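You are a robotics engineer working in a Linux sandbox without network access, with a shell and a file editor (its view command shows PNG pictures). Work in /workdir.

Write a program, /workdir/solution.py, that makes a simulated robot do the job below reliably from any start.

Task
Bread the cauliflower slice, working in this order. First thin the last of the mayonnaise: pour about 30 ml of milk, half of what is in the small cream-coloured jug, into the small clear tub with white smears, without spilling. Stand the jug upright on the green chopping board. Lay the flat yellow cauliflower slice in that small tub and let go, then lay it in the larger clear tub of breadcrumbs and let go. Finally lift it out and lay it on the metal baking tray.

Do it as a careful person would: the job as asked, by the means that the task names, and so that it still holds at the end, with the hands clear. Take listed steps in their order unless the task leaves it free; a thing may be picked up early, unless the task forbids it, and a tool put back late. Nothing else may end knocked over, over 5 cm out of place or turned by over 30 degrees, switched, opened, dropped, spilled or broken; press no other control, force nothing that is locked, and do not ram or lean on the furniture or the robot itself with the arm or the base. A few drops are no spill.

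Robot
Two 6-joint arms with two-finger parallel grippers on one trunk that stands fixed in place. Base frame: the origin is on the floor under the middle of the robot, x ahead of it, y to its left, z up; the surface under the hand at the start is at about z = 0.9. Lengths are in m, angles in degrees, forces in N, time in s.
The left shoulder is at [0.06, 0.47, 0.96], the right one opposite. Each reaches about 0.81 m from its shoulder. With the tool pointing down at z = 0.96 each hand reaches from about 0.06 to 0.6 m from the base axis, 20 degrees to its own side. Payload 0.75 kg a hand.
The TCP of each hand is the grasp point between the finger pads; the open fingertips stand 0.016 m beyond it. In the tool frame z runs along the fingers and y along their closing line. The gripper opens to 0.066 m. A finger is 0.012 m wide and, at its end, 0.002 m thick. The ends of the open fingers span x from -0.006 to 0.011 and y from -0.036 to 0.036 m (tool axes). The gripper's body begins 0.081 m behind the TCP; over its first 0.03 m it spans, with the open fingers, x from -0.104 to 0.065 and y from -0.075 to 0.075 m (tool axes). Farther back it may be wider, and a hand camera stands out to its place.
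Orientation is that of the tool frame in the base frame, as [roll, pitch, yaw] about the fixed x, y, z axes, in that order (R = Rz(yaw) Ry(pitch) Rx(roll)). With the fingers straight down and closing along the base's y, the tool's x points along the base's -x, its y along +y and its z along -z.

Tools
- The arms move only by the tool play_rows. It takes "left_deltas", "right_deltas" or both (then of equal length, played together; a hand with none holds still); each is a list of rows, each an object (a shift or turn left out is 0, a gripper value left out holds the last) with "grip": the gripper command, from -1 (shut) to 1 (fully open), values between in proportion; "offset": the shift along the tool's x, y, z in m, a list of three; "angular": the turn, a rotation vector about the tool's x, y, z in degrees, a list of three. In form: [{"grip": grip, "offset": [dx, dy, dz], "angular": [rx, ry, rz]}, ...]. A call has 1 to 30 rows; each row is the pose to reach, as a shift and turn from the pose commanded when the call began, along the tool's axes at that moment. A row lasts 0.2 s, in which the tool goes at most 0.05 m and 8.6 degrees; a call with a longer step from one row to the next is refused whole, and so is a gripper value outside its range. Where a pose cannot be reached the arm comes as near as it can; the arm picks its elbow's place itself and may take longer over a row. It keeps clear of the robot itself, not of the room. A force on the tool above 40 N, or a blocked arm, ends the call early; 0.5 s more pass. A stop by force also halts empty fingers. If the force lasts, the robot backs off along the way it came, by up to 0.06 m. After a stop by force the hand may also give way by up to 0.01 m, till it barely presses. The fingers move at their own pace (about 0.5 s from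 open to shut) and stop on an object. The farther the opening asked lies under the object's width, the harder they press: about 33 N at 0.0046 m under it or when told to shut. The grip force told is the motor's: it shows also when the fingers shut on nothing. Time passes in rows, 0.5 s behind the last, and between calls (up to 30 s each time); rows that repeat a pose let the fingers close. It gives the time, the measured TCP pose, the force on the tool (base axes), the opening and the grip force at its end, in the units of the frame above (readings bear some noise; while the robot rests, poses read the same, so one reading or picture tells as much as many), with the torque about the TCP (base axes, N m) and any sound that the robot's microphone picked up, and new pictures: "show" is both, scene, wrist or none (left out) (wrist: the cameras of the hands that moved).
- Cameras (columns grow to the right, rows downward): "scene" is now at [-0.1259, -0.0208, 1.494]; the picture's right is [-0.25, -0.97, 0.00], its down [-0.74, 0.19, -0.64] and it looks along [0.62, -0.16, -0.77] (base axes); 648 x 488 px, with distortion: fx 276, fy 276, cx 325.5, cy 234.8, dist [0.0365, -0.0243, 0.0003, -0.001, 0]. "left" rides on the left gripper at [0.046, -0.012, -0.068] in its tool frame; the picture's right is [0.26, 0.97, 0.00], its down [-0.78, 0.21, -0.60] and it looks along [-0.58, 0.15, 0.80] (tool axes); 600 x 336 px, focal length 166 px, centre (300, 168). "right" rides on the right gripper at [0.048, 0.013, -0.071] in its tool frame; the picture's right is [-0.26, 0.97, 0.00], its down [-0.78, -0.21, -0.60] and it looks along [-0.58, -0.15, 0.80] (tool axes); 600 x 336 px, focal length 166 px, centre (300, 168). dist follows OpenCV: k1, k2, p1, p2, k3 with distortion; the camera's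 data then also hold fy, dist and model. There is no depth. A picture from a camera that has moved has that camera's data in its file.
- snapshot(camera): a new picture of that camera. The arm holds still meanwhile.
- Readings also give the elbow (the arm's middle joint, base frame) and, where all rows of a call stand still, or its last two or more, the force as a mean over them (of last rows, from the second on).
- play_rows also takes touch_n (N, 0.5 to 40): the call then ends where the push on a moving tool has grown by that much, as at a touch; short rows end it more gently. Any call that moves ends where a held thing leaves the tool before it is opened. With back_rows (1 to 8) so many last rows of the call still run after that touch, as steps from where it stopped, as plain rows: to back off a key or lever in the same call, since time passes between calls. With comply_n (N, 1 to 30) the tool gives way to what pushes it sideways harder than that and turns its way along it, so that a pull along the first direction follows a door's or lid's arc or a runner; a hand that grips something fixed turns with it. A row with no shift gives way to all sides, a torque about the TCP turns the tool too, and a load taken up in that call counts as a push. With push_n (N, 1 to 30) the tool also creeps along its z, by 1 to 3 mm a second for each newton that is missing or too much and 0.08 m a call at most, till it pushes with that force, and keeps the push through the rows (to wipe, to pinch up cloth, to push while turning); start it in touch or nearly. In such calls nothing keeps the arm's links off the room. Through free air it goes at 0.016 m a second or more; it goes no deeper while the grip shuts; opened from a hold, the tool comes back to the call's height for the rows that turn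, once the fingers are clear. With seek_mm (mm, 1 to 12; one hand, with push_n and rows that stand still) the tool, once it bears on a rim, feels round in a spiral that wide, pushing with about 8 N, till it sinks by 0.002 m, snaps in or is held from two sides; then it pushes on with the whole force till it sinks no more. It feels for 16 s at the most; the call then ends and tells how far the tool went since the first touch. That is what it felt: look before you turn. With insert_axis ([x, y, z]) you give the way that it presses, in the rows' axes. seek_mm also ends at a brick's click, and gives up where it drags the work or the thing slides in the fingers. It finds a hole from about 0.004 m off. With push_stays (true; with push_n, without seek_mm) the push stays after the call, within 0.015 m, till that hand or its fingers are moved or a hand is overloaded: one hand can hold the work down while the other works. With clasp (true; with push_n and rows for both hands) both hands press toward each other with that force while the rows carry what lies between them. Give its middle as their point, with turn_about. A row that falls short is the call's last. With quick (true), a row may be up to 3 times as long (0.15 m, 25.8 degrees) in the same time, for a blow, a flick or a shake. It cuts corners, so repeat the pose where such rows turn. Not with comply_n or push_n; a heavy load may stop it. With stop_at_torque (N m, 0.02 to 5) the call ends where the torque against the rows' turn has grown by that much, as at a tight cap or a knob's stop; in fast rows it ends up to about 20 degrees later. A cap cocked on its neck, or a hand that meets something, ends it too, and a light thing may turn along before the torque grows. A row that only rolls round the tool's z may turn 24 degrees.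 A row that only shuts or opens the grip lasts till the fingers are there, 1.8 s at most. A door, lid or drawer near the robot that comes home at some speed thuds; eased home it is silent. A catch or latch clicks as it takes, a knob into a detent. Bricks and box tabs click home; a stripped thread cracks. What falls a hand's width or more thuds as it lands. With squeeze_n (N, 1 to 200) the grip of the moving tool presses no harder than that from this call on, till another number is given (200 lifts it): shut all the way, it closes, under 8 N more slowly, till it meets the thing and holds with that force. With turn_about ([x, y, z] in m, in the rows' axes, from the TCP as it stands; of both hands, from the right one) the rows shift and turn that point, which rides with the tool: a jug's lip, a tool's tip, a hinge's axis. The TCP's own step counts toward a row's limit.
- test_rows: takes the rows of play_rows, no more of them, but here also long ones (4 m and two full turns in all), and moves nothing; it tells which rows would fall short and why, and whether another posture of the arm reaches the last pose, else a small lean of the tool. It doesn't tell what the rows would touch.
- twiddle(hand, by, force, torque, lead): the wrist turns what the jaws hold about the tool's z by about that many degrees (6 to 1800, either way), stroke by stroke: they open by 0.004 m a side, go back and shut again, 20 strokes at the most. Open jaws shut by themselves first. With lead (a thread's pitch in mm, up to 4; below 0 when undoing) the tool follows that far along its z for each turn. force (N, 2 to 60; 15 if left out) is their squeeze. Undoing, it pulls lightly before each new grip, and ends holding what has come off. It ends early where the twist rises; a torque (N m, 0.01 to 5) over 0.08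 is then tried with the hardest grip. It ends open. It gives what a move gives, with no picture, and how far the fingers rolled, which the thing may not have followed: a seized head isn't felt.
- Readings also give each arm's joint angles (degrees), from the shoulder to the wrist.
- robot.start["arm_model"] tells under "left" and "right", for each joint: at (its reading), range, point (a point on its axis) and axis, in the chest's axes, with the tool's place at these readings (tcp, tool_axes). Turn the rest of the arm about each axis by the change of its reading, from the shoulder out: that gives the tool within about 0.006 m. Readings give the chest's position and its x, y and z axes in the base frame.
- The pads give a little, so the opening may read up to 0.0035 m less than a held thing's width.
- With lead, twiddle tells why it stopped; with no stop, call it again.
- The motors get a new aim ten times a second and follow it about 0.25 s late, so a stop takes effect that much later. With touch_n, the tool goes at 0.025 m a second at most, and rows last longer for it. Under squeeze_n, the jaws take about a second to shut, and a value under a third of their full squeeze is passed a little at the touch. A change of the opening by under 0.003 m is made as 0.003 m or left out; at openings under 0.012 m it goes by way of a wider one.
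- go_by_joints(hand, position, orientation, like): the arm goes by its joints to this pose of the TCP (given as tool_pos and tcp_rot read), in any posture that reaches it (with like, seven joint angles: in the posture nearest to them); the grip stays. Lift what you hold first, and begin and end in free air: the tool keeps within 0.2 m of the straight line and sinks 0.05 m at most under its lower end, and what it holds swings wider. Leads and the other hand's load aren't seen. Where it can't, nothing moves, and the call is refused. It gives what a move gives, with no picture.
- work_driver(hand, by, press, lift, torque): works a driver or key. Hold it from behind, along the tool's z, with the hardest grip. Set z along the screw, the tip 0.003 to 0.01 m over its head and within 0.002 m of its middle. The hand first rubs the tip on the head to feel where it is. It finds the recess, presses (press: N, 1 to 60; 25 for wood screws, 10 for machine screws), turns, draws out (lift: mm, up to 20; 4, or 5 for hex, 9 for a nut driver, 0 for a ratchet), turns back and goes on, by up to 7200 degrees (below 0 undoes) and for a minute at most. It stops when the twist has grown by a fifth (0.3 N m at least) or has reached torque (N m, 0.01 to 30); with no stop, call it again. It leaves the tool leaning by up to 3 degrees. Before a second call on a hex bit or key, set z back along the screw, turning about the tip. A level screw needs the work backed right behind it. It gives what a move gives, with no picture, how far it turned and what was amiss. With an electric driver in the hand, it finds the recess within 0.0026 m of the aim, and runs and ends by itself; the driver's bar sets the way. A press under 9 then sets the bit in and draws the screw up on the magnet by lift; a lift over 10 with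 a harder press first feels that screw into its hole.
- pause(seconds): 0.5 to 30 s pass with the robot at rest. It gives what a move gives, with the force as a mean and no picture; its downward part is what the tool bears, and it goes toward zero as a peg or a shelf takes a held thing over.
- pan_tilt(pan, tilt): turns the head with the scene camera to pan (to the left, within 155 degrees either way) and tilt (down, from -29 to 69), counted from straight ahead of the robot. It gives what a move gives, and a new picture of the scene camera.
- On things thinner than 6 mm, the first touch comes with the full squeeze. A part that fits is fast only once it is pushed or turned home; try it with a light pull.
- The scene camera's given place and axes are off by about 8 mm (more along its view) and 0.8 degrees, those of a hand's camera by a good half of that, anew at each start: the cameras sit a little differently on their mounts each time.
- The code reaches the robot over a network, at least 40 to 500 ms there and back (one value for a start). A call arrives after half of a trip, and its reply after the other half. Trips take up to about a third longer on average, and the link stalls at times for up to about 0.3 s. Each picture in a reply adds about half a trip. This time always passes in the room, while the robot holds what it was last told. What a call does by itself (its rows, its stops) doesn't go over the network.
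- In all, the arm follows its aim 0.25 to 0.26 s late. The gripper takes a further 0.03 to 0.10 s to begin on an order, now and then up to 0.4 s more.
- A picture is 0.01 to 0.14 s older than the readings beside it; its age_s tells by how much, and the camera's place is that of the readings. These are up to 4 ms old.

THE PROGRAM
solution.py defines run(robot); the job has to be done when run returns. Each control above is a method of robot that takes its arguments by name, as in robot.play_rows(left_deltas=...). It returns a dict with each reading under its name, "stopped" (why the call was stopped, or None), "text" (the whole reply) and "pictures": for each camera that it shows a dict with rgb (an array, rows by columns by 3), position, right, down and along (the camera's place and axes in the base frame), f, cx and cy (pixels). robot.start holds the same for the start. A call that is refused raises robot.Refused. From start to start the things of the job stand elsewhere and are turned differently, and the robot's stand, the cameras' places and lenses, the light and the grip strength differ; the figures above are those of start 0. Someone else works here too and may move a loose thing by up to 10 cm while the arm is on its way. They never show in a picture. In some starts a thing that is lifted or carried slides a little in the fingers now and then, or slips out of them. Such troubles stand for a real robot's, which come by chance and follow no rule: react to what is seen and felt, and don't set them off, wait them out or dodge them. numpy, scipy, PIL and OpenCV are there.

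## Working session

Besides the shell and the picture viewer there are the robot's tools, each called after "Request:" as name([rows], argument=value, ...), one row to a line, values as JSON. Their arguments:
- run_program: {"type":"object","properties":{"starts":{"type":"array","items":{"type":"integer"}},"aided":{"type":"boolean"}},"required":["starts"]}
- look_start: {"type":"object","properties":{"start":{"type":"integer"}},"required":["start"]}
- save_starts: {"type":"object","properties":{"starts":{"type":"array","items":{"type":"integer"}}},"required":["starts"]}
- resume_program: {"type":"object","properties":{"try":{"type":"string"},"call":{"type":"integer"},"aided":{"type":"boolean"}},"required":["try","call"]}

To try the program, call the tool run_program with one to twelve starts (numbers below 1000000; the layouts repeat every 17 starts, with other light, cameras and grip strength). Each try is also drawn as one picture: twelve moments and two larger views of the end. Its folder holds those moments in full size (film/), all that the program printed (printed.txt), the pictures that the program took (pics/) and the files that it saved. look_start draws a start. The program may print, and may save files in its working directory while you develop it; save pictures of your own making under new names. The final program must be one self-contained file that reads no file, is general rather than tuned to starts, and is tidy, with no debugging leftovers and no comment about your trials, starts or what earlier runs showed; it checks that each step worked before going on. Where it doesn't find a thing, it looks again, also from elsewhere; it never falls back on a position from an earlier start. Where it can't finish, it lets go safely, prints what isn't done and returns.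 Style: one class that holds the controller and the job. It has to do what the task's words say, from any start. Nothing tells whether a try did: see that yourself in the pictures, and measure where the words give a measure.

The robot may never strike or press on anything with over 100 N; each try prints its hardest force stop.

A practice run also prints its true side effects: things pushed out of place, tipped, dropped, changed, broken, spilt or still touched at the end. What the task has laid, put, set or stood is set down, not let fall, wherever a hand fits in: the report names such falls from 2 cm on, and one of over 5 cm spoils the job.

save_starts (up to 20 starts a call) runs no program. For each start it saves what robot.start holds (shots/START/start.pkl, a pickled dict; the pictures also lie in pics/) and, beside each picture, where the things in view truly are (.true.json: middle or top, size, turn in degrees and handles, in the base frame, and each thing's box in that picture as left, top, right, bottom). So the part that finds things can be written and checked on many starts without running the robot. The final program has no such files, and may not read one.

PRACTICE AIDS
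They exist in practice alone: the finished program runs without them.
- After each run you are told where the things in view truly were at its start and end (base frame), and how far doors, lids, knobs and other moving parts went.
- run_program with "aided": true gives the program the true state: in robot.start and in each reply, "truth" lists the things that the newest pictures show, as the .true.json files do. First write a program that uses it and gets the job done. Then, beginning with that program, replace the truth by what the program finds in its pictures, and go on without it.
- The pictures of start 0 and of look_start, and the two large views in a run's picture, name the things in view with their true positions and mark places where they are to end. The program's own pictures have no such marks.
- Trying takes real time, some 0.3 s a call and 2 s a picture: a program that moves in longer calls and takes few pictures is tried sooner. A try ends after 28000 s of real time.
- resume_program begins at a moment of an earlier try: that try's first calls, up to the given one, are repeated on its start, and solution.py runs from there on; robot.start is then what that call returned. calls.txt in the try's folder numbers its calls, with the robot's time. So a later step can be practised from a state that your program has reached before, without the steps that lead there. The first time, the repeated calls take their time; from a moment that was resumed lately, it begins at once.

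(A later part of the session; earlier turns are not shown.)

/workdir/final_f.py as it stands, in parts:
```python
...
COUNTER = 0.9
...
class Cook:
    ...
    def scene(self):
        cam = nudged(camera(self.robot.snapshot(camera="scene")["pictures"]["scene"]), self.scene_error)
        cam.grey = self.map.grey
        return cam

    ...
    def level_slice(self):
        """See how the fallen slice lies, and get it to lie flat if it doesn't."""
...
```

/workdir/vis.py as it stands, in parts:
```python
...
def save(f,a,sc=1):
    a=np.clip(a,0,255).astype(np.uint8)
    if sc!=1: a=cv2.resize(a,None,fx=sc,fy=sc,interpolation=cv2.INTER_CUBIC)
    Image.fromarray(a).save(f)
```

View /workdir/v/b.png

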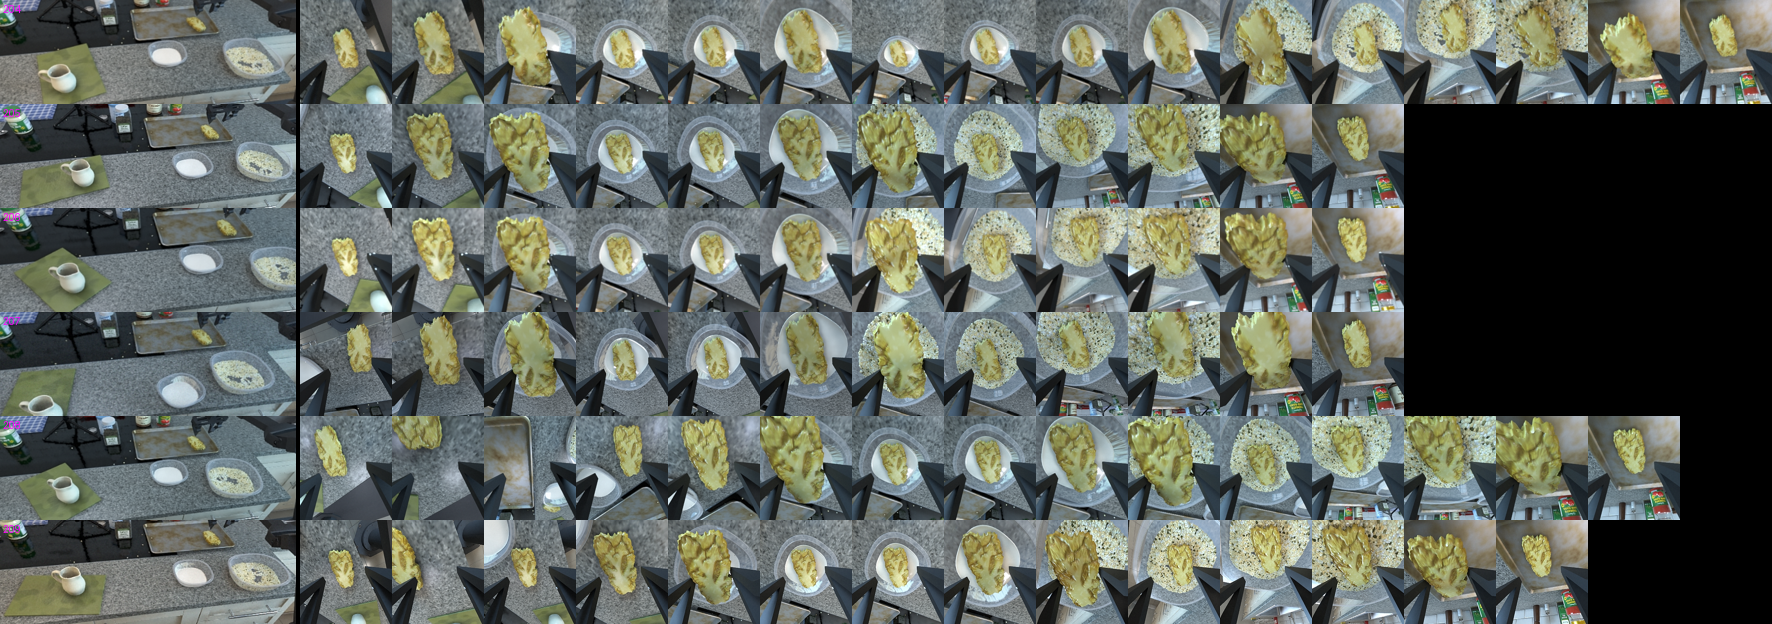

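View /workdir/v/a.png

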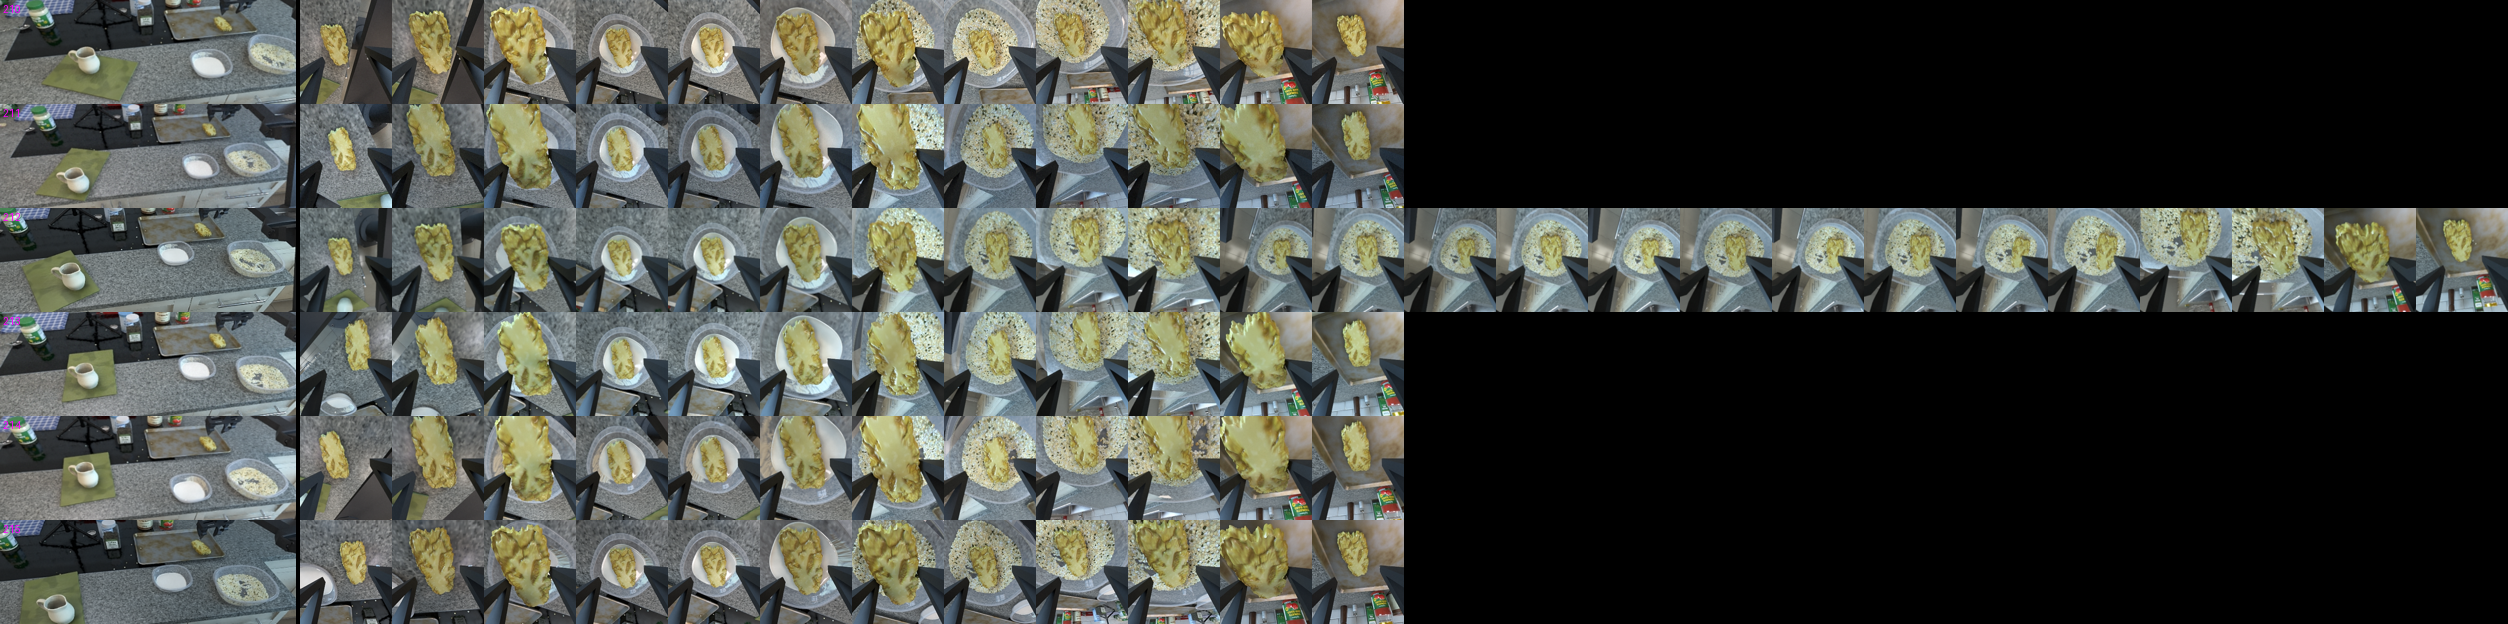

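```bash
cd /workdir; python - <<'E'
import re
for s in list(range(204,216))+[194]:
    run='082' if s==194 else '086'
    L=[l.split() for l in open(f'runs/{run}_start{s}/calls.txt') if l[0].isdigit()]
    t=[float(l[1]) for l in L]; k=[l[3] for l in L]
    st=[(int(L[i][0]),t[i],round(t[i+1]-t[i],1)) for i in range(1,len(L)-1) if k[i]=='play_rows' and k[i+1]=='go_by_joints' and t[i+1]-t[i]<1.15]
    print(s,len(L),st)
E
python - <<'E'
import glob,os
from PIL import Image, ImageDraw
os.chdir('/workdir')
def strip(s,sel):
    w=sorted(glob.glob(f'runs/086_start{s}/pics/*_right.png'))
    return w
for s in (204,208,209,212):
    print(s,[os.path.basename(f)[:3] for f in strip(s,0)])
E
sed -n 98,160p p3.py; sed -n 316,392p p3.py
```

```text
204 201 [(143, 255.7, 1.1)]
205 187 []
206 188 []
207 192 []
208 234 [(30, 55.5, 0.8)]
209 215 []
210 189 []
211 194 []
212 264 [(172, 266.5, 0.9)]
213 195 [(26, 52.3, 0.8)]
214 202 []
215 186 []
194 190 []
204 ['000', '005', '008', '011', '016', '021', '023', '038', '044', '052', '055', '109', '130', '132', '141', '150', '154', '156', '169', '171', '174', '178', '187', '195', '199', '201', '209', '217']
208 ['000', '005', '008', '011', '016', '021', '023', '025', '047', '050', '055', '057', '059', '065', '073', '087', '144', '175', '177', '185', '188', '190', '199', '207', '211', '214', '222', '230', '234', '236', '244', '252']
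209 ['000', '005', '008', '011', '016', '021', '023', '027', '033', '041', '056', '126', '157', '159', '163', '167', '176', '184', '188', '193', '202', '210', '214', '216', '224', '234']
212 ['000', '005', '008', '011', '016', '021', '023', '025', '031', '039', '045', '114', '134', '138', '146', '155', '159', '161', '170', '178', '182', '184', '199', '201', '215', '217', '231', '233', '246', '248', '261', '263', '266', '268', '276', '284']
    def look_at_slice(self, place, floor, learn=False):
        """The slice's place as the hand's camera sees it, and by how much that differs from `place`."""
        seen = self.see("slice", [self.look(learn)], around(place, 0.14), z=floor + 0.014)
        if seen is None:
            raise RuntimeError("the slice is not where it was")
        turned = abs(np.radians(wrap(seen[2] - place[2], 180)))
        return seen, np.linalg.norm(seen[:2] - place[:2]) + 0.03 * turned

    def come_over_slice(self, leans):
        """Bring the open fingers just over the slice's middle, looking on the way. Gives its place."""
        place = self.find("slice")
        for _ in range(6):
            floor = self.floor_under(place)
            way = self.way_to_slice(place, leans)
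            if way is None:
                self.draw_slice_in(place)
                place = self.find("slice")
                continue
            self.start_on(way)
            place, change = self.look_at_slice(place, floor, learn=len(self.views) < 8)
            way = self.way_to_slice(place, leans)
            if way is None or change > 0.03:
                continue
            self.note("ROOM", floor, round(self.clearance(finger_flanks([way.pinch], OPEN)), 4))
            if floor == COUNTER and self.clearance(finger_flanks([way.pinch], OPEN)) < 0.002:
                place = self.push_slice_clear(place, leans)
                continue
            if np.linalg.norm(turn_vector(way.above[1] @ self.pose()[1].T)) > 1:
                continue
            self.move(way.above, step=0.012, within=0.002)
            seen, change = self.look_at_slice(place, floor)
            self.note("above", ((seen - place)[:2] @ yawed(place[2])[:2, :2] * 1000).round(1), round(wrap(seen[2] - place[2], 180), 1))
            if change < 0.01:
                return place
            self.move(way.view, step=0.012)
            place = seen
        raise RuntimeError("the slice doesn't stay in its place")

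    def take_slice(self, leans):
        """Pinch the slice across its middle and lift it."""
        self.grip(OPEN)
        self.bend_wrist_down()
        if self.fallen == "slice":
            self.level_slice()
            self.fallen = None
        place = self.come_over_slice(leans)
        way = self.way_to_slice(place, leans)
        self.pinch(*way.pinch, np.r_[place[:2], self.floor_under(place)], yawed(heading(-way.pinch[1][:, 0])))
        self.move(way.above, step=0.005)

    def pinch(self, p, R, foot, axes):
        """Come down to the pose p, R and close gently on the slice, which has this foot and these axes."""
        self.move((p, R), step=0.005, free=False)
        if 0.003 < self.pose()[0][2] - p[2] < 0.011:
            self.settle(p, R, 0.002, rounds=1)
        self.note("pinch", ((self.pose()[0] - p) * 1000).round(1), self.joints().round())
        if self.pose()[0][2] - p[2] > 0.007:
            raise RuntimeError("a finger came down on the slice")
        self.grip(0, rows=8, squeeze_n=5.5)
        self.note("grip", self.now["right_opening"], self.now["right_grip_force"])
        self.take("slice", foot, axes)
        self.check_hold()

    def put_slice(self, name):
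        """Lay the slice in a tub or on the tray, and see that it lies there; in doubt, look again."""
        if self.holds != "slice":
            self.take_slice((20, 25) if name == "tray" else (0, 5, 10, 15, 20, 25, 30))
        self.lay_slice(name)
        laid = self.slice_goal(name)
        cams = [self.scene(), self.look()]
        place = self.see("slice", cams[::-1], around(laid, 0.12), z=COUNTER + 0.018)
        self.see_under_hand(name, cams)
        if place is None or outside(OBSTACLES[name], self.places[name], place) > -0.05:
            self.rise()
            self.swing(PARKED)
            if outside(OBSTACLES[name], self.find(name), self.find("slice")) > -0.05:
                raise RuntimeError(f"the slice doesn't lie where it should at the {name}")

    # ------------------------------------------------------------ the job

    def recover(self):
        """After a mishap: free an empty hand from what it is near, and lift it."""
        if self.holds is None and self.pose()[0][2] < COUNTER + 0.1:
            self.grip(OPEN, rows=3)
            p, R = self.pose()
            self.move((p - 0.06 * R[:, 2], R), step=0.008)
        self.rise()

    def put_back(self):
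        """Set the held thing down where it was taken from."""
        place = self.places[self.holds]
        if self.holds == "jug":
            place = np.r_[place[:2], heading(self.held_pose()[1][:, 0])]
        z = self.floor_under(place)
        p, R = self.holding(*standing(place, z))
        self.move((p + 0.06 * UP, R), step=0.012, angle=3)
        (self.set_jug_down if self.holds == "jug" else self.set_slice_down)(place, z)

    def let_go(self):
        """Leave the hand empty and clear of everything."""
        if self.holds:
            self.put_back()
        self.bend_wrist_down()
        self.rise()
        self.swing(PARKED)

    def attempt(self, step, tries):
        """Do a step, again after each mishap. Gives the last mishap, or None once it has worked."""
        mishap = None
        for _ in range(tries):
            try:
                if mishap:
                    with suppress(RuntimeError):
                        self.recover()
                return step()
            except (RuntimeError, ValueError, cv2.error, self.robot.Refused) as trouble:
                mishap = trouble
                self.note("MISHAP", trouble)
        return mishap

    def work(self):
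        steps = {"look over the counter": self.survey,
                 "pour the milk into the small tub": self.pour_milk,
                 "stand the jug on the board": self.stand_jug,
                 "lay the slice in the small tub": lambda: self.put_slice("small tub"),
                 "lay the slice in the breadcrumbs": lambda: self.put_slice("crumb tub"),
                 "lay the slice on the tray": lambda: self.put_slice("tray")}
        for number, step in enumerate(steps.values()):
            self.note("==== STEP", number)
            mishap = self.attempt(step, 7)
            if mishap:
                print(f"Not done, as {mishap}:", "; ".join(list(steps)[number:]))
                break
        mishap = self.attempt(self.let_go, 2)
        if mishap:
            print(f"The hand is not clear, as {mishap}")


def run(robot):
    Cook(robot).work()
```

```bash
cd /workdir; python - <<'E'
from PIL import Image, ImageDraw
import glob
rows=[(204,['150','154','156','169','171','174']),(208,['025','047','057','059','065','073']),(208,['144','175','177','185','188','190']),(209,['126','157','159','163','167','176']),(212,['184','199','201','217','233','248']),(212,['261','263','266','268','276','284'])]
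W=Image.new('RGB',(6*330,len(rows)*185))
for j,(s,ns) in enumerate(rows):
    for i,n in enumerate(ns):
        im=Image.open(f'runs/086_start{s}/pics/{n}_right.png').convert('RGB').resize((330,185))
        ImageDraw.Draw(im).text((3,170),f'{s} {n}',fill=(255,0,255)); W.paste(im,(i*330,j*185))
W.save('v/a.png')
E
echo 212; sed -n 162,236p runs/086_start212/calls.txt | sed 's/play_rows/p/;s/go_by_joints/GO/;s/snapshot/sn/;s/ s / /' | tr '\n' '|'; echo; echo 204; sed -n 128,150p runs/086_start204/calls.txt | sed 's/play_rows/p/;s/go_by_joints/GO/;s/snapshot/sn/;s/ s / /' | tr '\n' '|'; echo; echo 208;  sed -n 18,62p runs/086_start208/calls.txt | sed 's/play_rows/p/;s/go_by_joints/GO/;s/snapshot/sn/;s/ s / /' | tr '\n' '|'; echo; echo 213; sed -n 18,42p runs/086_start213/calls.txt | sed 's/play_rows/p/;s/go_by_joints/GO/;s/snapshot/sn/;s/ s / /' | tr '\n' '|'; sed -n 161,230p p3.py
```

```text
212
162 249.6 p|163 249.7 sn|164 251.9 p|165 252.0 sn|166 256.3 p|167 256.4 sn|168 258.5 p|169 261.6 p|170 263.5 p|171 263.6 sn|172 266.5 p|173 267.4 GO|174 269.0 p|175 271.3 p|176 272.6 p|177 273.4 p|178 275.2 GO|179 275.4 sn|180 277.1 GO|181 277.2 sn|182 278.3 GO|183 278.4 sn|184 283.1 GO|185 285.0 p|186 287.1 p|187 294.1 p|188 296.4 p|189 297.9 p|190 300.2 p|191 301.9 p|192 302.8 p|193 304.3 GO|194 304.5 sn|195 306.1 GO|196 306.2 sn|197 307.3 GO|198 307.4 sn|199 311.7 GO|200 313.6 p|201 315.6 p|202 322.7 p|203 324.4 p|204 325.8 p|205 328.1 p|206 329.8 p|207 330.6 p|208 332.3 GO|209 332.4 sn|210 334.1 GO|211 334.3 sn|212 335.3 GO|213 335.5 sn|214 340.9 GO|215 342.8 p|216 344.7 p|217 351.8 p|218 353.2 p|219 355.5 p|220 357.6 p|221 358.5 p|222 360.0 GO|223 360.2 sn|224 361.9 GO|225 362.0 sn|226 363.1 GO|227 363.3 sn|228 367.6 GO|229 369.7 p|230 371.6 p|231 378.6 p|232 380.5 p|233 382.8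 p|234 384.9 p|235 385.8 p|236 387.4 GO|
204
128 230.5 p|129 231.6 p|130 233.0 p|131 235.1 p|132 237.2 p|133 237.6 sn|134 238.2 sn|135 240.1 p|136 240.5 sn|137 242.0 p|138 242.4 sn|139 246.6 p|140 247.0 sn|141 249.6 p|142 252.6 p|143 255.7 p|144 256.8 GO|145 258.6 p|146 261.1 p|147 263.0 p|148 264.1 p|149 266.7 GO|150 267.0 sn|
208
18 40.9 p|19 41.0 sn|20 42.4 p|21 42.4 sn|22 44.8 p|23 45.6 p|24 46.4 p|25 47.2 p|26 48.0 p|27 48.9 p|28 49.7 p|29 52.3 p|30 55.5 p|31 56.3 GO|32 57.7 p|33 58.9 p|34 61.1 p|35 61.9 p|36 62.7 p|37 63.5 p|38 64.2 p|39 64.3 sn|40 64.6 sn|41 67.5 GO|42 67.5 sn|43 69.4 sn|44 74.5 p|45 76.1 p|46 76.2 sn|47 77.7 p|48 77.7 sn|49 79.0 p|50 79.1 sn|51 81.6 p|52 84.2 p|53 86.7 p|54 86.8 sn|55 88.1 p|56 91.7 p|57 91.8 sn|58 95.8 p|59 97.0 p|60 97.0 sn|61 101.9 p|62 102.7 p|
213
18 40.6 p|19 40.7 sn|20 42.2 p|21 43.1 p|22 43.2 sn|23 45.6 p|24 46.4 p|25 49.3 p|26 52.3 p|27 53.1 GO|28 54.6 p|29 55.8 p|30 57.7 p|31 58.5 p|32 58.6 sn|33 59.0 sn|34 63.0 GO|35 63.1 sn|36 65.5 sn|37 71.2 p|38 72.8 p|39 72.9 sn|40 74.6 p|41 74.7 sn|42 76.0 p|    def size_up_slice(self):
        """Look at the fallen slice from the head and twice from above; gives how it lies, or None."""
        self.rise()
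        self.swing(PARKED)
        cams = [self.scene()]
        place = see_slice(cams, around(self.places["slice"], 0.2), COUNTER + 0.025)[0]
        above = np.r_[place[:2], COUNTER + 0.13]
        radial = heading(above - self.shoulder)
        aside = np.clip(wrap(place[2] - radial, 180), -45, 45)
        for back, up in ((0.07, 0.03), (0.03, 0)):
            q = self.solve(above + back * self.inward(above) + up * UP, tool_axes(radial + aside, 85),
                           np.r_[radial, DOWNWARD, -aside])
            if q is None:
                return None
            self.swing(q)
            cams.append(self.look())
        lies, fit = fit_slice(cams, place)
        self.note("SIZED", lies.middle.round(4), lies.axes[2].round(2), round(fit, 2), cams, place)
        return lies if fit > 0.45 else None

    def topple_slice(self, lies, tub):
        """Push a slice that stands on its edge over, away from the tub's rim. Tells whether it could."""
        shape, top = OBSTACLES[tub], lies.corners[:, 2].max()
        away = unit(np.cross(lies.axes[:, 0], UP))
        edge = lies.middle + SLICE.size[1] * lies.axes[:, 1] * np.sign(lies.axes[2, 1])
        here, there = outside(shape, self.places[tub], [lies.middle, lies.middle + 0.01 * away])
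        away *= np.sign(here * (there - here))
        tip = max(top - 0.02, shape.z + 0.003 if abs(here) < 0.05 else 0)
        way = self.way_to_slice(np.r_[edge[:2], heading(away)], (0, 5, 10, 15))
        if way is None or tip > top - 0.004:
            return False
        self.note("TOPPLE", edge.round(3), away.round(2), round(tip, 3))
        R = way.pinch[1]
        p = np.r_[edge[:2], tip] - R @ FINGER[:2].mean(0)
        self.swing(self.solve(p - 0.03 * away + 0.07 * UP, R, way.posture))
        self.grip(NARROW, rows=3)
        self.move((p - 0.03 * away, R), step=0.008, within=0.002)
        self.move((p + 0.035 * away, R), (p + 0.035 * away + 0.06 * UP, R), step=0.005, free=False)
        self.grip(OPEN, rows=3)
        return True

    def lift_leaning_slice(self, lies):
        """Pinch a slice that leans or lies on a rim, with the hand leaning part of the way with it."""
        radial = heading(lies.middle - self.shoulder)
        aside = wrap(heading(lies.axes[:, 0]) - radial, 180)
        along = lies.axes[:, 0] * np.sign(lies.axes[:, 0] @ yawed(radial + aside)[:, 0])
        normal = lies.axes[:, 2] * np.sign(lies.axes[2, 2])
        axes = np.c_[along, np.cross(normal, along), normal]
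        pitch, roll = -np.arcsin(along[2]), np.arctan2(axes[2, 1], axes[2, 2])
        R = yawed(radial + aside) @ turn([0, pitch / 2, 0]) @ turn([np.clip(roll, -0.45, 0.45), 0, 0])
        R = R @ tool_axes(0, 90)
        p = lies.middle - R @ PINCH
        self.note("LEVEL", np.degrees([pitch, roll]).round())
        self.swing(self.solve(p - 0.04 * R[:, 2] + 0.04 * UP, R, np.r_[radial, DOWNWARD, -aside]))
        self.move((p - 0.03 * R[:, 2], R), step=0.008, within=0.002)
        self.pinch(p, R, lies.middle - 0.008 * normal, axes)
        self.move((p + 0.015 * UP, R), step=0.005)

    def level_slice(self):
        """See how the fallen slice lies, and get it to lie flat if it doesn't."""
        for _ in range(3):
            lies = self.size_up_slice()
            if lies is None or lies.middle[2] < COUNTER + 0.021:
                return
            tub = min((name for name in ("small tub", "crumb tub") if name in self.places),
                      key=lambda name: outside(OBSTACLES[name], self.places[name], lies.middle))
            if abs(lies.axes[2, 1]) < 0.6 or not self.topple_slice(lies, tub):
                self.lift_leaning_slice(lies)
                return self.lay_slice(tub)
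```

View /workdir/v/a.png

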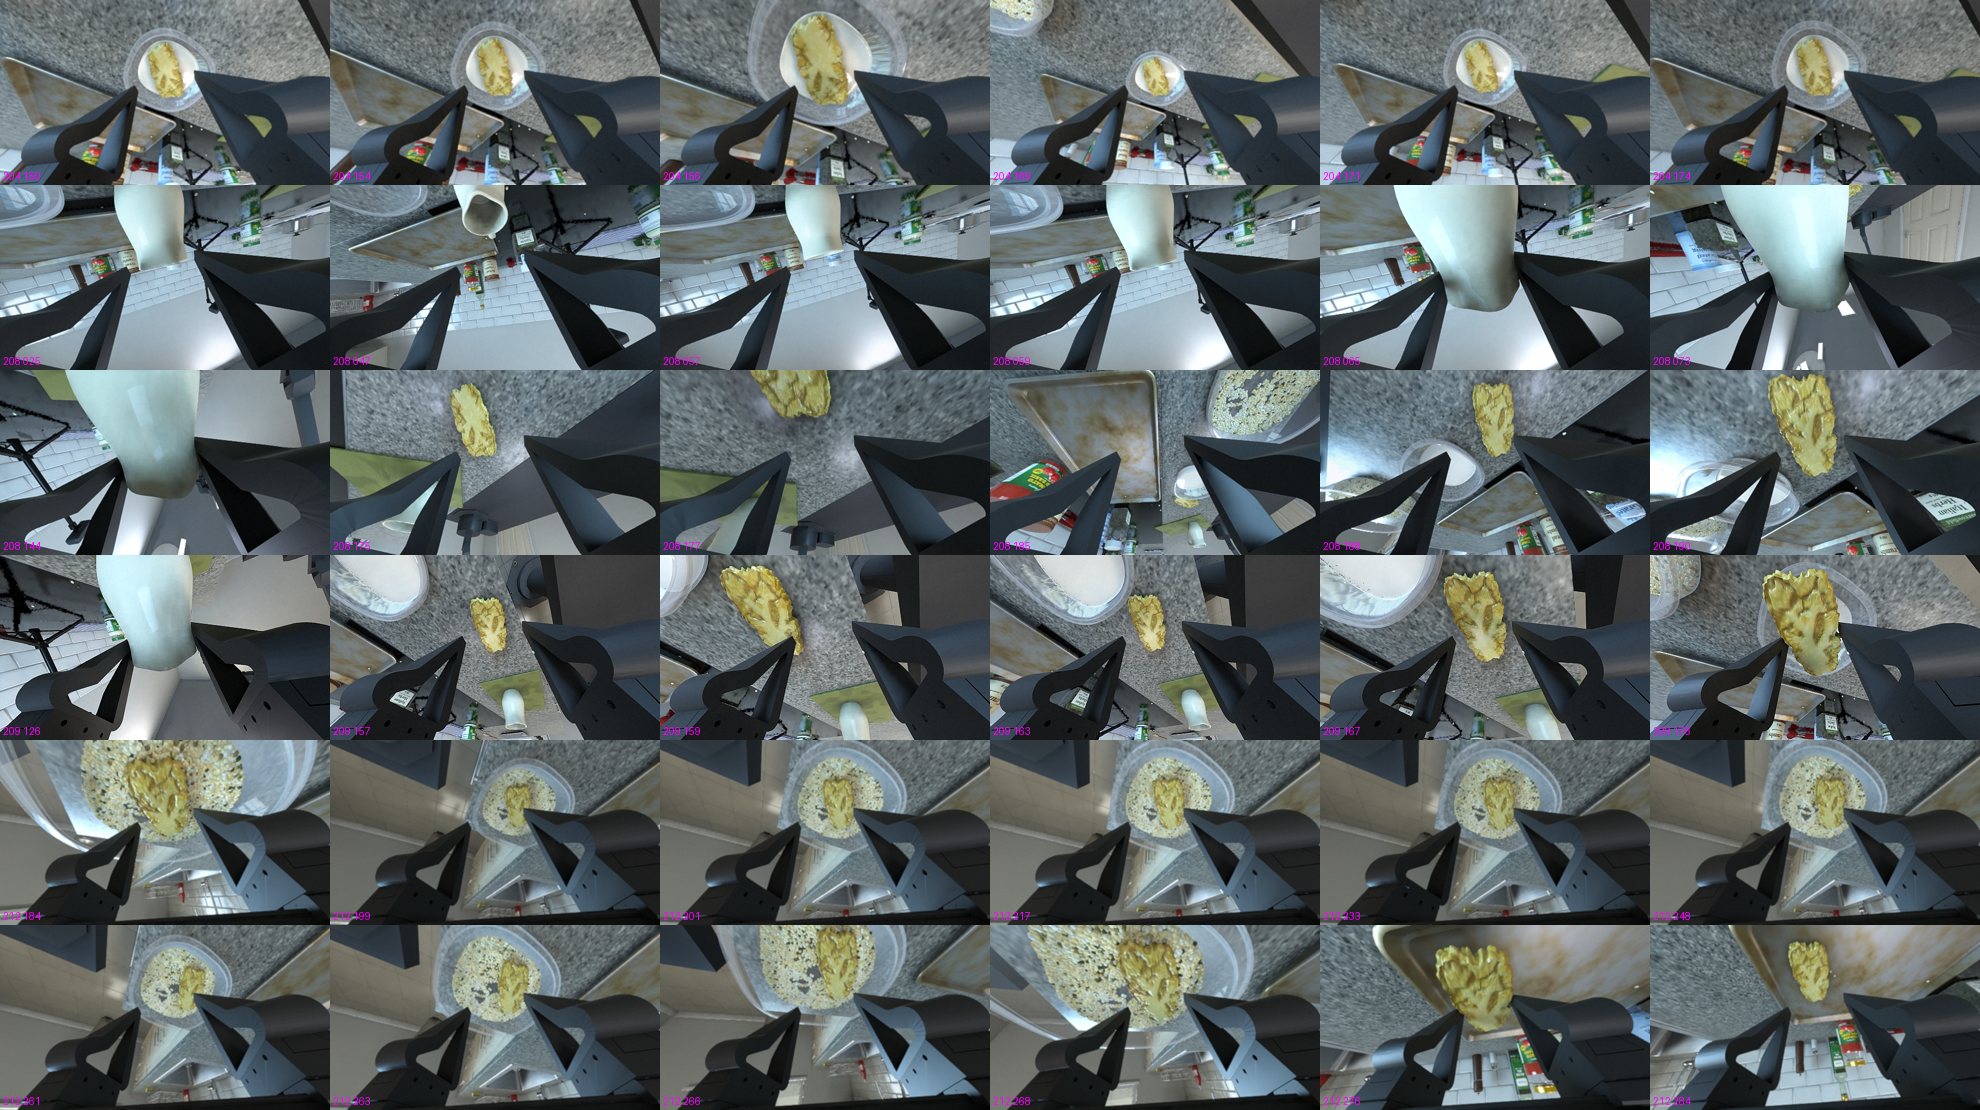

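```bash
cd /workdir; grep -n "def camera" -A12 final_f.py; grep -n "def fit_slice" -A32 final_f.py; grep -n "def look\b" -A22 final_f.py; grep -n "\.grey" final_f.py; cat runs/086_start212/pics/199_right.json | head -c 600; ls runs/086_start212/pics | sed -n '/^19[0-9]/p;/^20[0-9]/p' | tr '\n' ' '
```

```text
115:def camera(picture):
116-    """A picture with its camera's pose and lens, and a mask of the pixels that may be used."""
117-    axes = np.array([picture["right"], picture["down"], picture["along"]], float).T
118-    return Record(rgb=np.asarray(picture["rgb"]), p=np.array(picture["position"], float),
119-                  R=Rotation.from_matrix(axes).as_matrix(),
120-                  f=np.array([picture["f"], picture.get("fy", picture["f"])], float),
121-                  c=np.array([picture["cx"], picture["cy"]], float) - 0.5,
122-                  dist=np.array(picture.get("dist", np.zeros(5)), float),
123-                  free=np.ones(np.shape(picture["rgb"])[:2], np.float32))
124-
125-
126-def placed(cam, p, R):
127-    return Record(**{**vars(cam), "p": p, "R": R})
508:def fit_slice(cams, place):
509-    """Fit a slice near this place, however it lies, to the pictures; gives it and how well it fits."""
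510-    area, z, step = around(place, 0.15), COUNTER + 0.03, 0.002
511-    plans = [tones(cam, area, z, step) for cam in cams]
512-    maps = [np.where(plan.seen, ramp(plan.yellow, 0.1, 0.28) * ramp(maximum_filter(plan.light, 5), 0.85, 1.1),
513-                     0.4).astype(np.float32) for plan in plans]
514-
515-    def misfit(x):
516-        corners, contrast = slab(x).corners, 0
517-        for cam, yellow in zip(cams, maps):
518-            shadow = cam.p + (corners - cam.p) * (z - cam.p[2]) / (corners[:, 2:] - cam.p[2])
519-            hull = cv2.convexHull(((shadow[:, :2] - area[0])[:, ::-1] / step * 16).astype(np.int32))
520-            inside = cv2.fillConvexPoly(np.zeros(yellow.shape, np.uint8), hull, 1, shift=4)
521-            band = cv2.dilate(inside, np.ones((9, 9))) - inside
522-            contrast += cv2.mean(yellow, inside)[0] - cv2.mean(yellow, band)[0]
523-        return 10 * max(COUNTER - corners[:, 2].min(), 0) - contrast / len(cams)
524-
525-    bounds = [*around(place, 0.05).T, (COUNTER + 0.005, COUNTER + 0.06), place[2] + np.array([-40, 40]),
526-              (-50, 50), (-100, 100), (-4, 4)]
527-    best = differential_evolution(misfit, bounds, maxiter=80, popsize=10, tol=0, seed=0, polish=False)
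528-    return slab(best.x), -best.fun
529-
530-
531-def rim_layer(cams, area, shape):
532-    """A clear tub shows by its rim: a pale, bluish ridge."""
533-    ridges, views = 0, 0
534-    for cam in cams:
535-        plan = tones(cam, area, shape.z, 0.002)
536-        glint = np.log(plan.light) - 2 * plan.yellow
537-        clear = minimum_filter(plan.seen & (plan.light > 0.5) & (plan.yellow < 0.2), 7)
538-        ridges = ridges + np.clip((glint - blur(glint, 4)) / 0.06, -1, 1) * clear
539-        views = views + clear
540-    bands = [(-0.008, -0.002, 0.6), (0.001, 0.007, -0.3), (-0.017, -0.011, -0.3)]
829:    def look(self, learn=False):
830-        """A picture of the hand's camera, in its true place. It can also improve the calibration."""
831-        cam = camera(self.robot.snapshot(camera="right")["pictures"]["right"])
832-        if self.mount is None:
833-            p, R = self.read_pose()
834-            self.mount = placed(cam, R.T @ (cam.p - p), R.T @ cam.R)
835-        view = Record(cam=cam, q=self.joints(), opening=self.now["right_opening"])
836-        if learn:
837-            self.learn_from(view)
838-        cam = self.hand_camera(view)
839-        cam.free, cam.grey = self.beside_fingers(view), self.hand_grey
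840-        return cam
841-
842-    def learn_from(self, view):
843-        """Add a view of the hand's camera to the calibration, if it matches the map of the counter."""
844-        if len(self.fingers) < 4 and view.opening > OPEN - 0.002:
845-            self.find_fingers(view)
846-        before = self.error, self.scene_error
847-        for reach in 0.06, 0.009:
848-            view.pairs = match_counter(self.hand_camera(view), nudged(self.map, self.scene_error), reach)
849-            if view.pairs is None:
850-                self.error, self.scene_error = before
851-                return
428:    red, green, blue = np.moveaxis(blur(rgb, 0.0015 / step) / cam.grey, 2, 0)
826:        cam.grey = self.map.grey
839:        cam.free, cam.grey = self.beside_fingers(view), self.hand_grey
853:        view.grey = [np.median(sample(blur(layer, 2), view.pairs[0])) for layer in cv2.split(view.cam.rgb)]
855:        self.hand_grey = np.median([view.grey for view in self.views], axis=0)
915:        self.map.grey = np.median(blur(rgb, 2)[seen], axis=0)
{"position": [0.3028, -0.4527, 1.122], "right": [0.9251, 0.3775, -0.0424], "down": [0.3038, -0.6681, 0.6792], "along": [0.2281, -0.6411, -0.7328], "f": 165.6, "cx": 300.0, "cy": 168.0, "age_s": 0.022}197_scene.json 197_scene.png 199_right.json 199_right.png 201_right.json 201_right.png 
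```

```bash
cd /workdir; python - <<'E'
s=open('p3.py').read()
def sub(a,b):
    global s
    assert s.count(a)==1,a
    s=s.replace(a,b)
sub('''        """Pinch the slice across its middle and lift it."""
''','''        """Pinch the slice across its middle and lift it. One that can't be levelled is next taken as flat."""
''')
sub('''            self.level_slice()
            self.fallen = None
''','''            try:
                self.level_slice()
            finally:
                self.fallen = None
''')
sub('''            raise RuntimeError("a finger came down on the slice")
''','''            self.fallen = "slice"
            raise RuntimeError("a finger came down on the slice")
''')
sub('''        """See how the fallen slice lies, and get it to lie flat if it doesn't."""
''','''        """See how the fallen slice lies, and get it to lie flat. Below the rims, a level one is on the floor."""
''')
sub('''            if lies is None or lies.middle[2] < COUNTER + 0.021:
''','''            if lies is None or lies.middle[2] < COUNTER + (0.036 if abs(lies.axes[2, 2]) > 0.97 else 0.021):
''')
open('p3.py','w').write(s)
E
python fin.py; cp solution.py final_g.py; diff final_f.py solution.py; python -c "import solution"; grep -n 'places\["slice"\]\|self.fallen' solution.py; awk 'length>112' solution.py | wc -l; grep -n "def find" -A24 solution.py | grep -n "places"; grep -n "def see\b" -A16 solution.py
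```

```text
long 1457 113
1623 lines
1376c1376
<         """Pinch the slice across its middle and lift it."""
---
>         """Pinch the slice across its middle and lift it. One that can't be levelled is next taken as flat."""
1380,1381c1380,1383
<             self.level_slice()
<             self.fallen = None
---
>             try:
>                 self.level_slice()
>             finally:
>                 self.fallen = None
1392a1395
>             self.fallen = "slice"
1454c1457
<         """See how the fallen slice lies, and get it to lie flat if it doesn't."""
---
>         """See how the fallen slice lies, and get it to lie flat. Below the rims, a level one is on the floor."""
1457c1460
<             if lies is None or lies.middle[2] < COUNTER + 0.021:
---
>             if lies is None or lies.middle[2] < COUNTER + (0.036 if abs(lies.axes[2, 2]) > 0.97 else 0.021):
616:        self.fallen = None                  # the name of the thing that has slipped out
818:                self.places["slice"] = np.r_[self.held_pose()[0][:2], 0]
819:            self.fallen, self.holds = self.holds, None
820:            raise RuntimeError(f"the {self.fallen} is not in the fingers")
998:        if self.fallen == "jug":
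1000:            self.fallen = None
1191:                apart = min(np.linalg.norm(xy - self.places["slice"][:2]), 0.21)
1379:        if self.fallen == "slice":
1383:                self.fallen = None
1395:            self.fallen = "slice"
1406:        place = see_slice(cams, around(self.places["slice"], 0.2), COUNTER + 0.025)[0]
1
926:    def see(self, name, cams, area=WORK, **options):
927-        """The place (x, y, yaw) of a thing in these pictures, or None."""
928-        finder, least = FINDERS[name]
929-        place, score = finder(cams, area, **options)
930-        unmoved = name in self.places and np.linalg.norm(place[:2] - self.places[name][:2]) < 0.015
931-        if score < least * (0.5 if unmoved and name != "jug" else 1):
932-            return None
933-        self.places[name] = place
934-        return place
935-
936-    def find(self, name):
937-        """Where a thing is now. If need be, the arm swings aside and the hand's camera looks too."""
938-        place = self.see(name, [self.scene()])
939-        for waist in (10, 65, 35, 0 if self.holds else -25):
940-            if place is None:
941-                self.rise()
942-                self.swing(np.r_[waist, self.joints()[1:]])
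```

```bash
cd /workdir; python - <<'E'
s=open('p3.py').read()
a='''        """See how the fallen slice lies, and get it to lie flat. Below the rims, a level one is on the floor."""
'''
b='''        """Get the fallen slice to lie flat. One that is level and lower than the rims does so already."""
'''
assert s.count(a)==1
s=s.replace(a,b)
a='''        """Pinch the slice across its middle and lift it. One that can't be levelled is next taken as flat."""
'''
b='''        """Pinch the slice across its middle and lift it. If levelling fails, the next try takes it as flat."""
'''
assert s.count(a)==1
open('p3.py','w').write(s.replace(a,b))
E
python fin.py; cp solution.py final_g.py; python -c "import solution"
```

```text
long 1376 111
1623 lines
```

Request:
run_program(starts=[212,216,217,218,219,220])

```text
start 212: the program ran to its end; ended at 303 s after 192 calls; force stops 0; side effects: none; picture: runs/087_start212/film.png
truly, at the start (base frame, m): milk jug middle [0.568, -0.09, 0.95], turned 0.0 degrees; mayonnaise tub middle [0.496, -0.221, 0.92], turned -180.0 degrees; chopping board top [0.438, 0.248, 0.907], turned -155.0 degrees; narrow cauliflower slice middle [0.33, -0.052, 0.908], turned -93.0 degrees; mayo tub top [0.496, -0.221, 0.904], turned -180.0 degrees; crumb tub top [0.402, -0.524, 0.904], turned -94.0 degrees; tray top [0.72, -0.3, 0.904], turned -90.0 degrees; crumb tub middle [0.402, -0.524, 0.926], turned -94.0 degrees; chopping board middle [0.438, 0.248, 0.903], turned -155.0 degrees
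truly, at the end (base frame, m): milk jug middle [0.395, 0.192, 0.957], turned 55.0 degrees; mayonnaise tub middle [0.494, -0.221, 0.92], turned -179.0 degrees; chopping board top [0.438, 0.248, 0.907], turned -155.0 degrees; narrow cauliflower slice middle [0.681, -0.408, 0.912], turned -174.0 degrees; mayo tub top [0.494, -0.221, 0.904], turned -179.0 degrees; crumb tub top [0.406, -0.522, 0.904], turned -94.0 degrees; tray top [0.72, -0.3, 0.904], turned -90.0 degrees; crumb tub middle [0.406, -0.522, 0.926], turned -94.0 degrees
truly, parts that move: top right drawer unit drawer slides from 0 (shut) to 475 (open) mm: 0 at the start, 0 to 0 on the way, 0 at the end; second right drawer unit drawer slides from 0 (shut) to 475 (open) mm: 0 at the start, 0 to 0 on the way, 0 at the end; right base cupboard door turns from 0 (shut) to 108 (open) degrees: 0 at the start, 0 to 0 on the way, 0 at the end; third right drawer unit drawer slides from 0 (shut) to 475 (open) mm: 0 at the start, 0 to 0 on the way, 0 at the end

start 216: the program ran to its end; ended at 496 s after 313 calls; force stops 0; side effects: none; picture: runs/087_start216/film.png
truly, at the start (base frame, m): milk jug middle [0.518, -0.14, 0.95], turned 0.0 degrees; mayonnaise tub middle [0.419, -0.282, 0.92], turned -179.0 degrees; chopping board top [0.358, 0.176, 0.907], turned 154.0 degrees; narrow cauliflower slice middle [0.338, -0.126, 0.908], turned -91.0 degrees; mayo tub top [0.419, -0.282, 0.904], turned -179.0 degrees; crumb tub top [0.322, -0.57, 0.904], turned 92.0 degrees; tray top [0.67, -0.35, 0.904], turned -90.0 degrees; crumb tub middle [0.322, -0.57, 0.926], turned 92.0 degrees; chopping board middle [0.358, 0.176, 0.903], turned 154.0 degrees
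truly, at the end (base frame, m): milk jug middle [0.411, 0.165, 0.957], turned 100.0 degrees; mayonnaise tub middle [0.42, -0.288, 0.92], turned -176.0 degrees; chopping board top [0.358, 0.176, 0.907], turned 154.0 degrees; narrow cauliflower slice middle [0.625, -0.453, 0.912], turned -177.0 degrees; mayo tub top [0.42, -0.288, 0.904], turned -176.0 degrees; crumb tub top [0.319, -0.572, 0.904], turned 92.0 degrees; tray top [0.67, -0.35, 0.904], turned -90.0 degrees; crumb tub middle [0.319, -0.572, 0.926], turned 92.0 degrees; kitchen scale tare button middle [0.534, 0.755, 0.919], slid to -0.0 (shut 0.0, open 0.002); top right drawer unit drawer middle [0.459, -0.5, 0.781], slid to 0.0 (shut 0.0, open 0.475)
truly, parts that move: top right drawer unit drawer slides from 0 (shut) to 475 (open) mm: 0 at the start, 0 to 0 on the way, 0 at the end; kitchen scale tare button slides from 0 (shut) to 2 (open) mm: -0 at the start, -0 to -0 on the way, -0 at the end; second right drawer unit drawer slides from 0 (shut) to 475 (open) mm: 0 at the start, 0 to 0 on the way, 0 at the end; right base cupboard door turns from 0 (shut) to 108 (open) degrees: 0 at the start, 0 to 0 on the way, 0 at the end

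start 217: the program ran to its end; ended at 443 s after 235 calls; force stops 0; side effects: none; picture: runs/087_start217/film.png
truly, at the start (base frame, m): milk jug middle [0.518, -0.04, 0.95], turned 0.0 degrees; mayonnaise tub middle [0.405, -0.182, 0.92], turned -4.0 degrees; chopping board top [0.358, 0.309, 0.907], turned -176.0 degrees; narrow cauliflower slice middle [0.39, -0.009, 0.908], turned -106.0 degrees; mayo tub top [0.405, -0.182, 0.904], turned -4.0 degrees; crumb tub top [0.342, -0.428, 0.904], turned 54.0 degrees; tray top [0.67, -0.25, 0.904], turned -90.0 degrees; chopping board middle [0.358, 0.309, 0.903], turned -176.0 degrees; crumb tub middle [0.342, -0.428, 0.926], turned 54.0 degrees; top right drawer unit drawer middle [0.459, -0.4, 0.781], slid to 0.0 (shut 0.0, open 0.475)
truly, at the end (base frame, m): milk jug middle [0.275, 0.261, 0.957], turned 66.0 degrees; mayonnaise tub middle [0.405, -0.183, 0.92], turned -2.0 degrees; chopping board top [0.358, 0.309, 0.907], turned -176.0 degrees; narrow cauliflower slice middle [0.634, -0.356, 0.912], turned -171.0 degrees; mayo tub top [0.405, -0.183, 0.904], turned -2.0 degrees; crumb tub top [0.342, -0.428, 0.904], turned 54.0 degrees; tray top [0.67, -0.25, 0.904], turned -90.0 degrees; crumb tub middle [0.342, -0.428, 0.926], turned 54.0 degrees; chopping board middle [0.358, 0.309, 0.903], turned -176.0 degrees
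truly, parts that move: top right drawer unit drawer slides from 0 (shut) to 475 (open) mm: 0 at the start, 0 to 0 on the way, 0 at the end; second right drawer unit drawer slides from 0 (shut) to 475 (open) mm: 0 at the start, 0 to 0 on the way, 0 at the end; right base cupboard door turns from 0 (shut) to 108 (open) degrees: 0 at the start, 0 to 0 on the way, 0 at the end

start 218: the program ran to its end; ended at 288 s after 189 calls; force stops 0; side effects: none; picture: runs/087_start218/film.png
truly, at the start (base frame, m): milk jug middle [0.518, -0.04, 0.95], turned 0.0 degrees; mayonnaise tub middle [0.42, -0.17, 0.92], turned -90.0 degrees; chopping board top [0.464, 0.231, 0.907], turned 8.0 degrees; narrow cauliflower slice middle [0.311, -0.012, 0.908], turned -153.0 degrees; mayo tub top [0.42, -0.17, 0.904], turned -90.0 degrees; crumb tub top [0.35, -0.386, 0.904], turned -74.0 degrees; tray top [0.67, -0.25, 0.904], turned -90.0 degrees; crumb tub middle [0.35, -0.386, 0.926], turned -74.0 degrees; chopping board middle [0.464, 0.231, 0.903], turned 8.0 degrees; top right drawer unit drawer middle [0.459, -0.4, 0.781], slid to 0.0 (shut 0.0, open 0.475)
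truly, at the end (base frame, m): milk jug middle [0.408, 0.197, 0.957], turned 56.0 degrees; mayonnaise tub middle [0.419, -0.173, 0.92], turned -89.0 degrees; narrow cauliflower slice middle [0.631, -0.355, 0.912], turned -168.0 degrees; mayo tub top [0.419, -0.173, 0.904], turned -89.0 degrees; crumb tub top [0.349, -0.389, 0.904], turned -73.0 degrees; tray top [0.67, -0.25, 0.904], turned -90.0 degrees; crumb tub middle [0.349, -0.389, 0.926], turned -73.0 degrees
truly, parts that move: top right drawer unit drawer slides from 0 (shut) to 475 (open) mm: 0 at the start, 0 to 0 on the way, 0 at the end; second right drawer unit drawer slides from 0 (shut) to 475 (open) mm: 0 at the start, 0 to 0 on the way, 0 at the end; right base cupboard door turns from 0 (shut) to 108 (open) degrees: 0 at the start, 0 to 0 on the way, 0 at the end

start 219: the program ran to its end; ended at 291 s after 183 calls; force stops 0; side effects: none; picture: runs/087_start219/film.png
truly, at the start (base frame, m): milk jug middle [0.518, -0.04, 0.95], turned 0.0 degrees; mayonnaise tub middle [0.421, -0.179, 0.92], turned 171.0 degrees; chopping board top [0.373, 0.325, 0.907], turned -164.0 degrees; narrow cauliflower slice middle [0.283, 0.017, 0.908], turned 148.0 degrees; mayo tub top [0.421, -0.179, 0.904], turned 171.0 degrees; crumb tub top [0.373, -0.466, 0.904], turned 91.0 degrees; tray top [0.67, -0.25, 0.904], turned -90.0 degrees; chopping board middle [0.373, 0.325, 0.903], turned -164.0 degrees; crumb tub middle [0.373, -0.466, 0.926], turned 91.0 degrees; top right drawer unit drawer middle [0.459, -0.4, 0.781], slid to 0.0 (shut 0.0, open 0.475)
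truly, at the end (base frame, m): milk jug middle [0.307, 0.255, 0.957], turned 64.0 degrees; mayonnaise tub middle [0.42, -0.18, 0.92], turned 171.0 degrees; chopping board top [0.373, 0.325, 0.907], turned -164.0 degrees; narrow cauliflower slice middle [0.63, -0.357, 0.912], turned 9.0 degrees; mayo tub top [0.42, -0.18, 0.904], turned 171.0 degrees; crumb tub top [0.373, -0.465, 0.904], turned 91.0 degrees; tray top [0.67, -0.25, 0.904], turned -90.0 degrees; crumb tub middle [0.373, -0.465, 0.926], turned 91.0 degrees; chopping board middle [0.373, 0.325, 0.903], turned -164.0 degrees; kitchen scale tare button middle [0.534, 0.855, 0.919], slid to -0.0 (shut 0.0, open 0.002)
truly, parts that move: top right drawer unit drawer slides from 0 (shut) to 475 (open) mm: 0 at the start, 0 to 0 on the way, 0 at the end; kitchen scale tare button slides from 0 (shut) to 2 (open) mm: -0 at the start, -0 to -0 on the way, -0 at the end; second right drawer unit drawer slides from 0 (shut) to 475 (open) mm: 0 at the start, 0 to 0 on the way, 0 at the end; right base cupboard door turns from 0 (shut) to 108 (open) degrees: 0 at the start, 0 to 0 on the way, 0 at the end

start 220: the program ran to its end; ended at 283 s after 193 calls; force stops 0; side effects: none; picture: runs/087_start220/film.png
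truly, at the start (base frame, m): milk jug middle [0.518, -0.09, 0.95], turned 0.0 degrees; mayonnaise tub middle [0.376, -0.236, 0.92], turned -10.0 degrees; chopping board top [0.403, 0.25, 0.907], turned 99.0 degrees; narrow cauliflower slice middle [0.388, -0.055, 0.908], turned -74.0 degrees; mayo tub top [0.376, -0.236, 0.904], turned -10.0 degrees; crumb tub top [0.354, -0.568, 0.904], turned -91.0 degrees; tray top [0.67, -0.3, 0.904], turned -90.0 degrees; chopping board middle [0.403, 0.25, 0.903], turned 99.0 degrees; crumb tub middle [0.354, -0.568, 0.926], turned -91.0 degrees; top right drawer unit drawer middle [0.459, -0.45, 0.781], slid to 0.0 (shut 0.0, open 0.475); baking tray middle [0.67, -0.3, 0.909], turned -90.0 degrees
truly, at the end (base frame, m): milk jug middle [0.4, 0.191, 0.957], turned 56.0 degrees; mayonnaise tub middle [0.374, -0.239, 0.92], turned -10.0 degrees; chopping board top [0.403, 0.25, 0.907], turned 99.0 degrees; narrow cauliflower slice middle [0.628, -0.403, 0.912], turned -173.0 degrees; mayo tub top [0.374, -0.239, 0.904], turned -10.0 degrees; crumb tub top [0.356, -0.566, 0.904], turned -91.0 degrees; tray top [0.67, -0.3, 0.904], turned -90.0 degrees; crumb tub middle [0.356, -0.566, 0.926], turned -91.0 degrees; kitchen scale tare button middle [0.534, 0.805, 0.919], slid to -0.0 (shut 0.0, open 0.002); top right drawer unit drawer middle [0.459, -0.45, 0.781], slid to 0.0 (shut 0.0, open 0.475)
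truly, parts that move: top right drawer unit drawer slides from 0 (shut) to 475 (open) mm: 0 at the start, 0 to 0 on the way, 0 at the end; kitchen scale tare button slides from 0 (shut) to 2 (open) mm: -0 at the start, -0 to -0 on the way, -0 at the end; second right drawer unit drawer slides from 0 (shut) to 475 (open) mm: 0 at the start, 0 to 0 on the way, 0 at the end; right base cupboard door turns from 0 (shut) to 108 (open) degrees: 0 at the start, 0 to 0 on the way, 0 at the end
```

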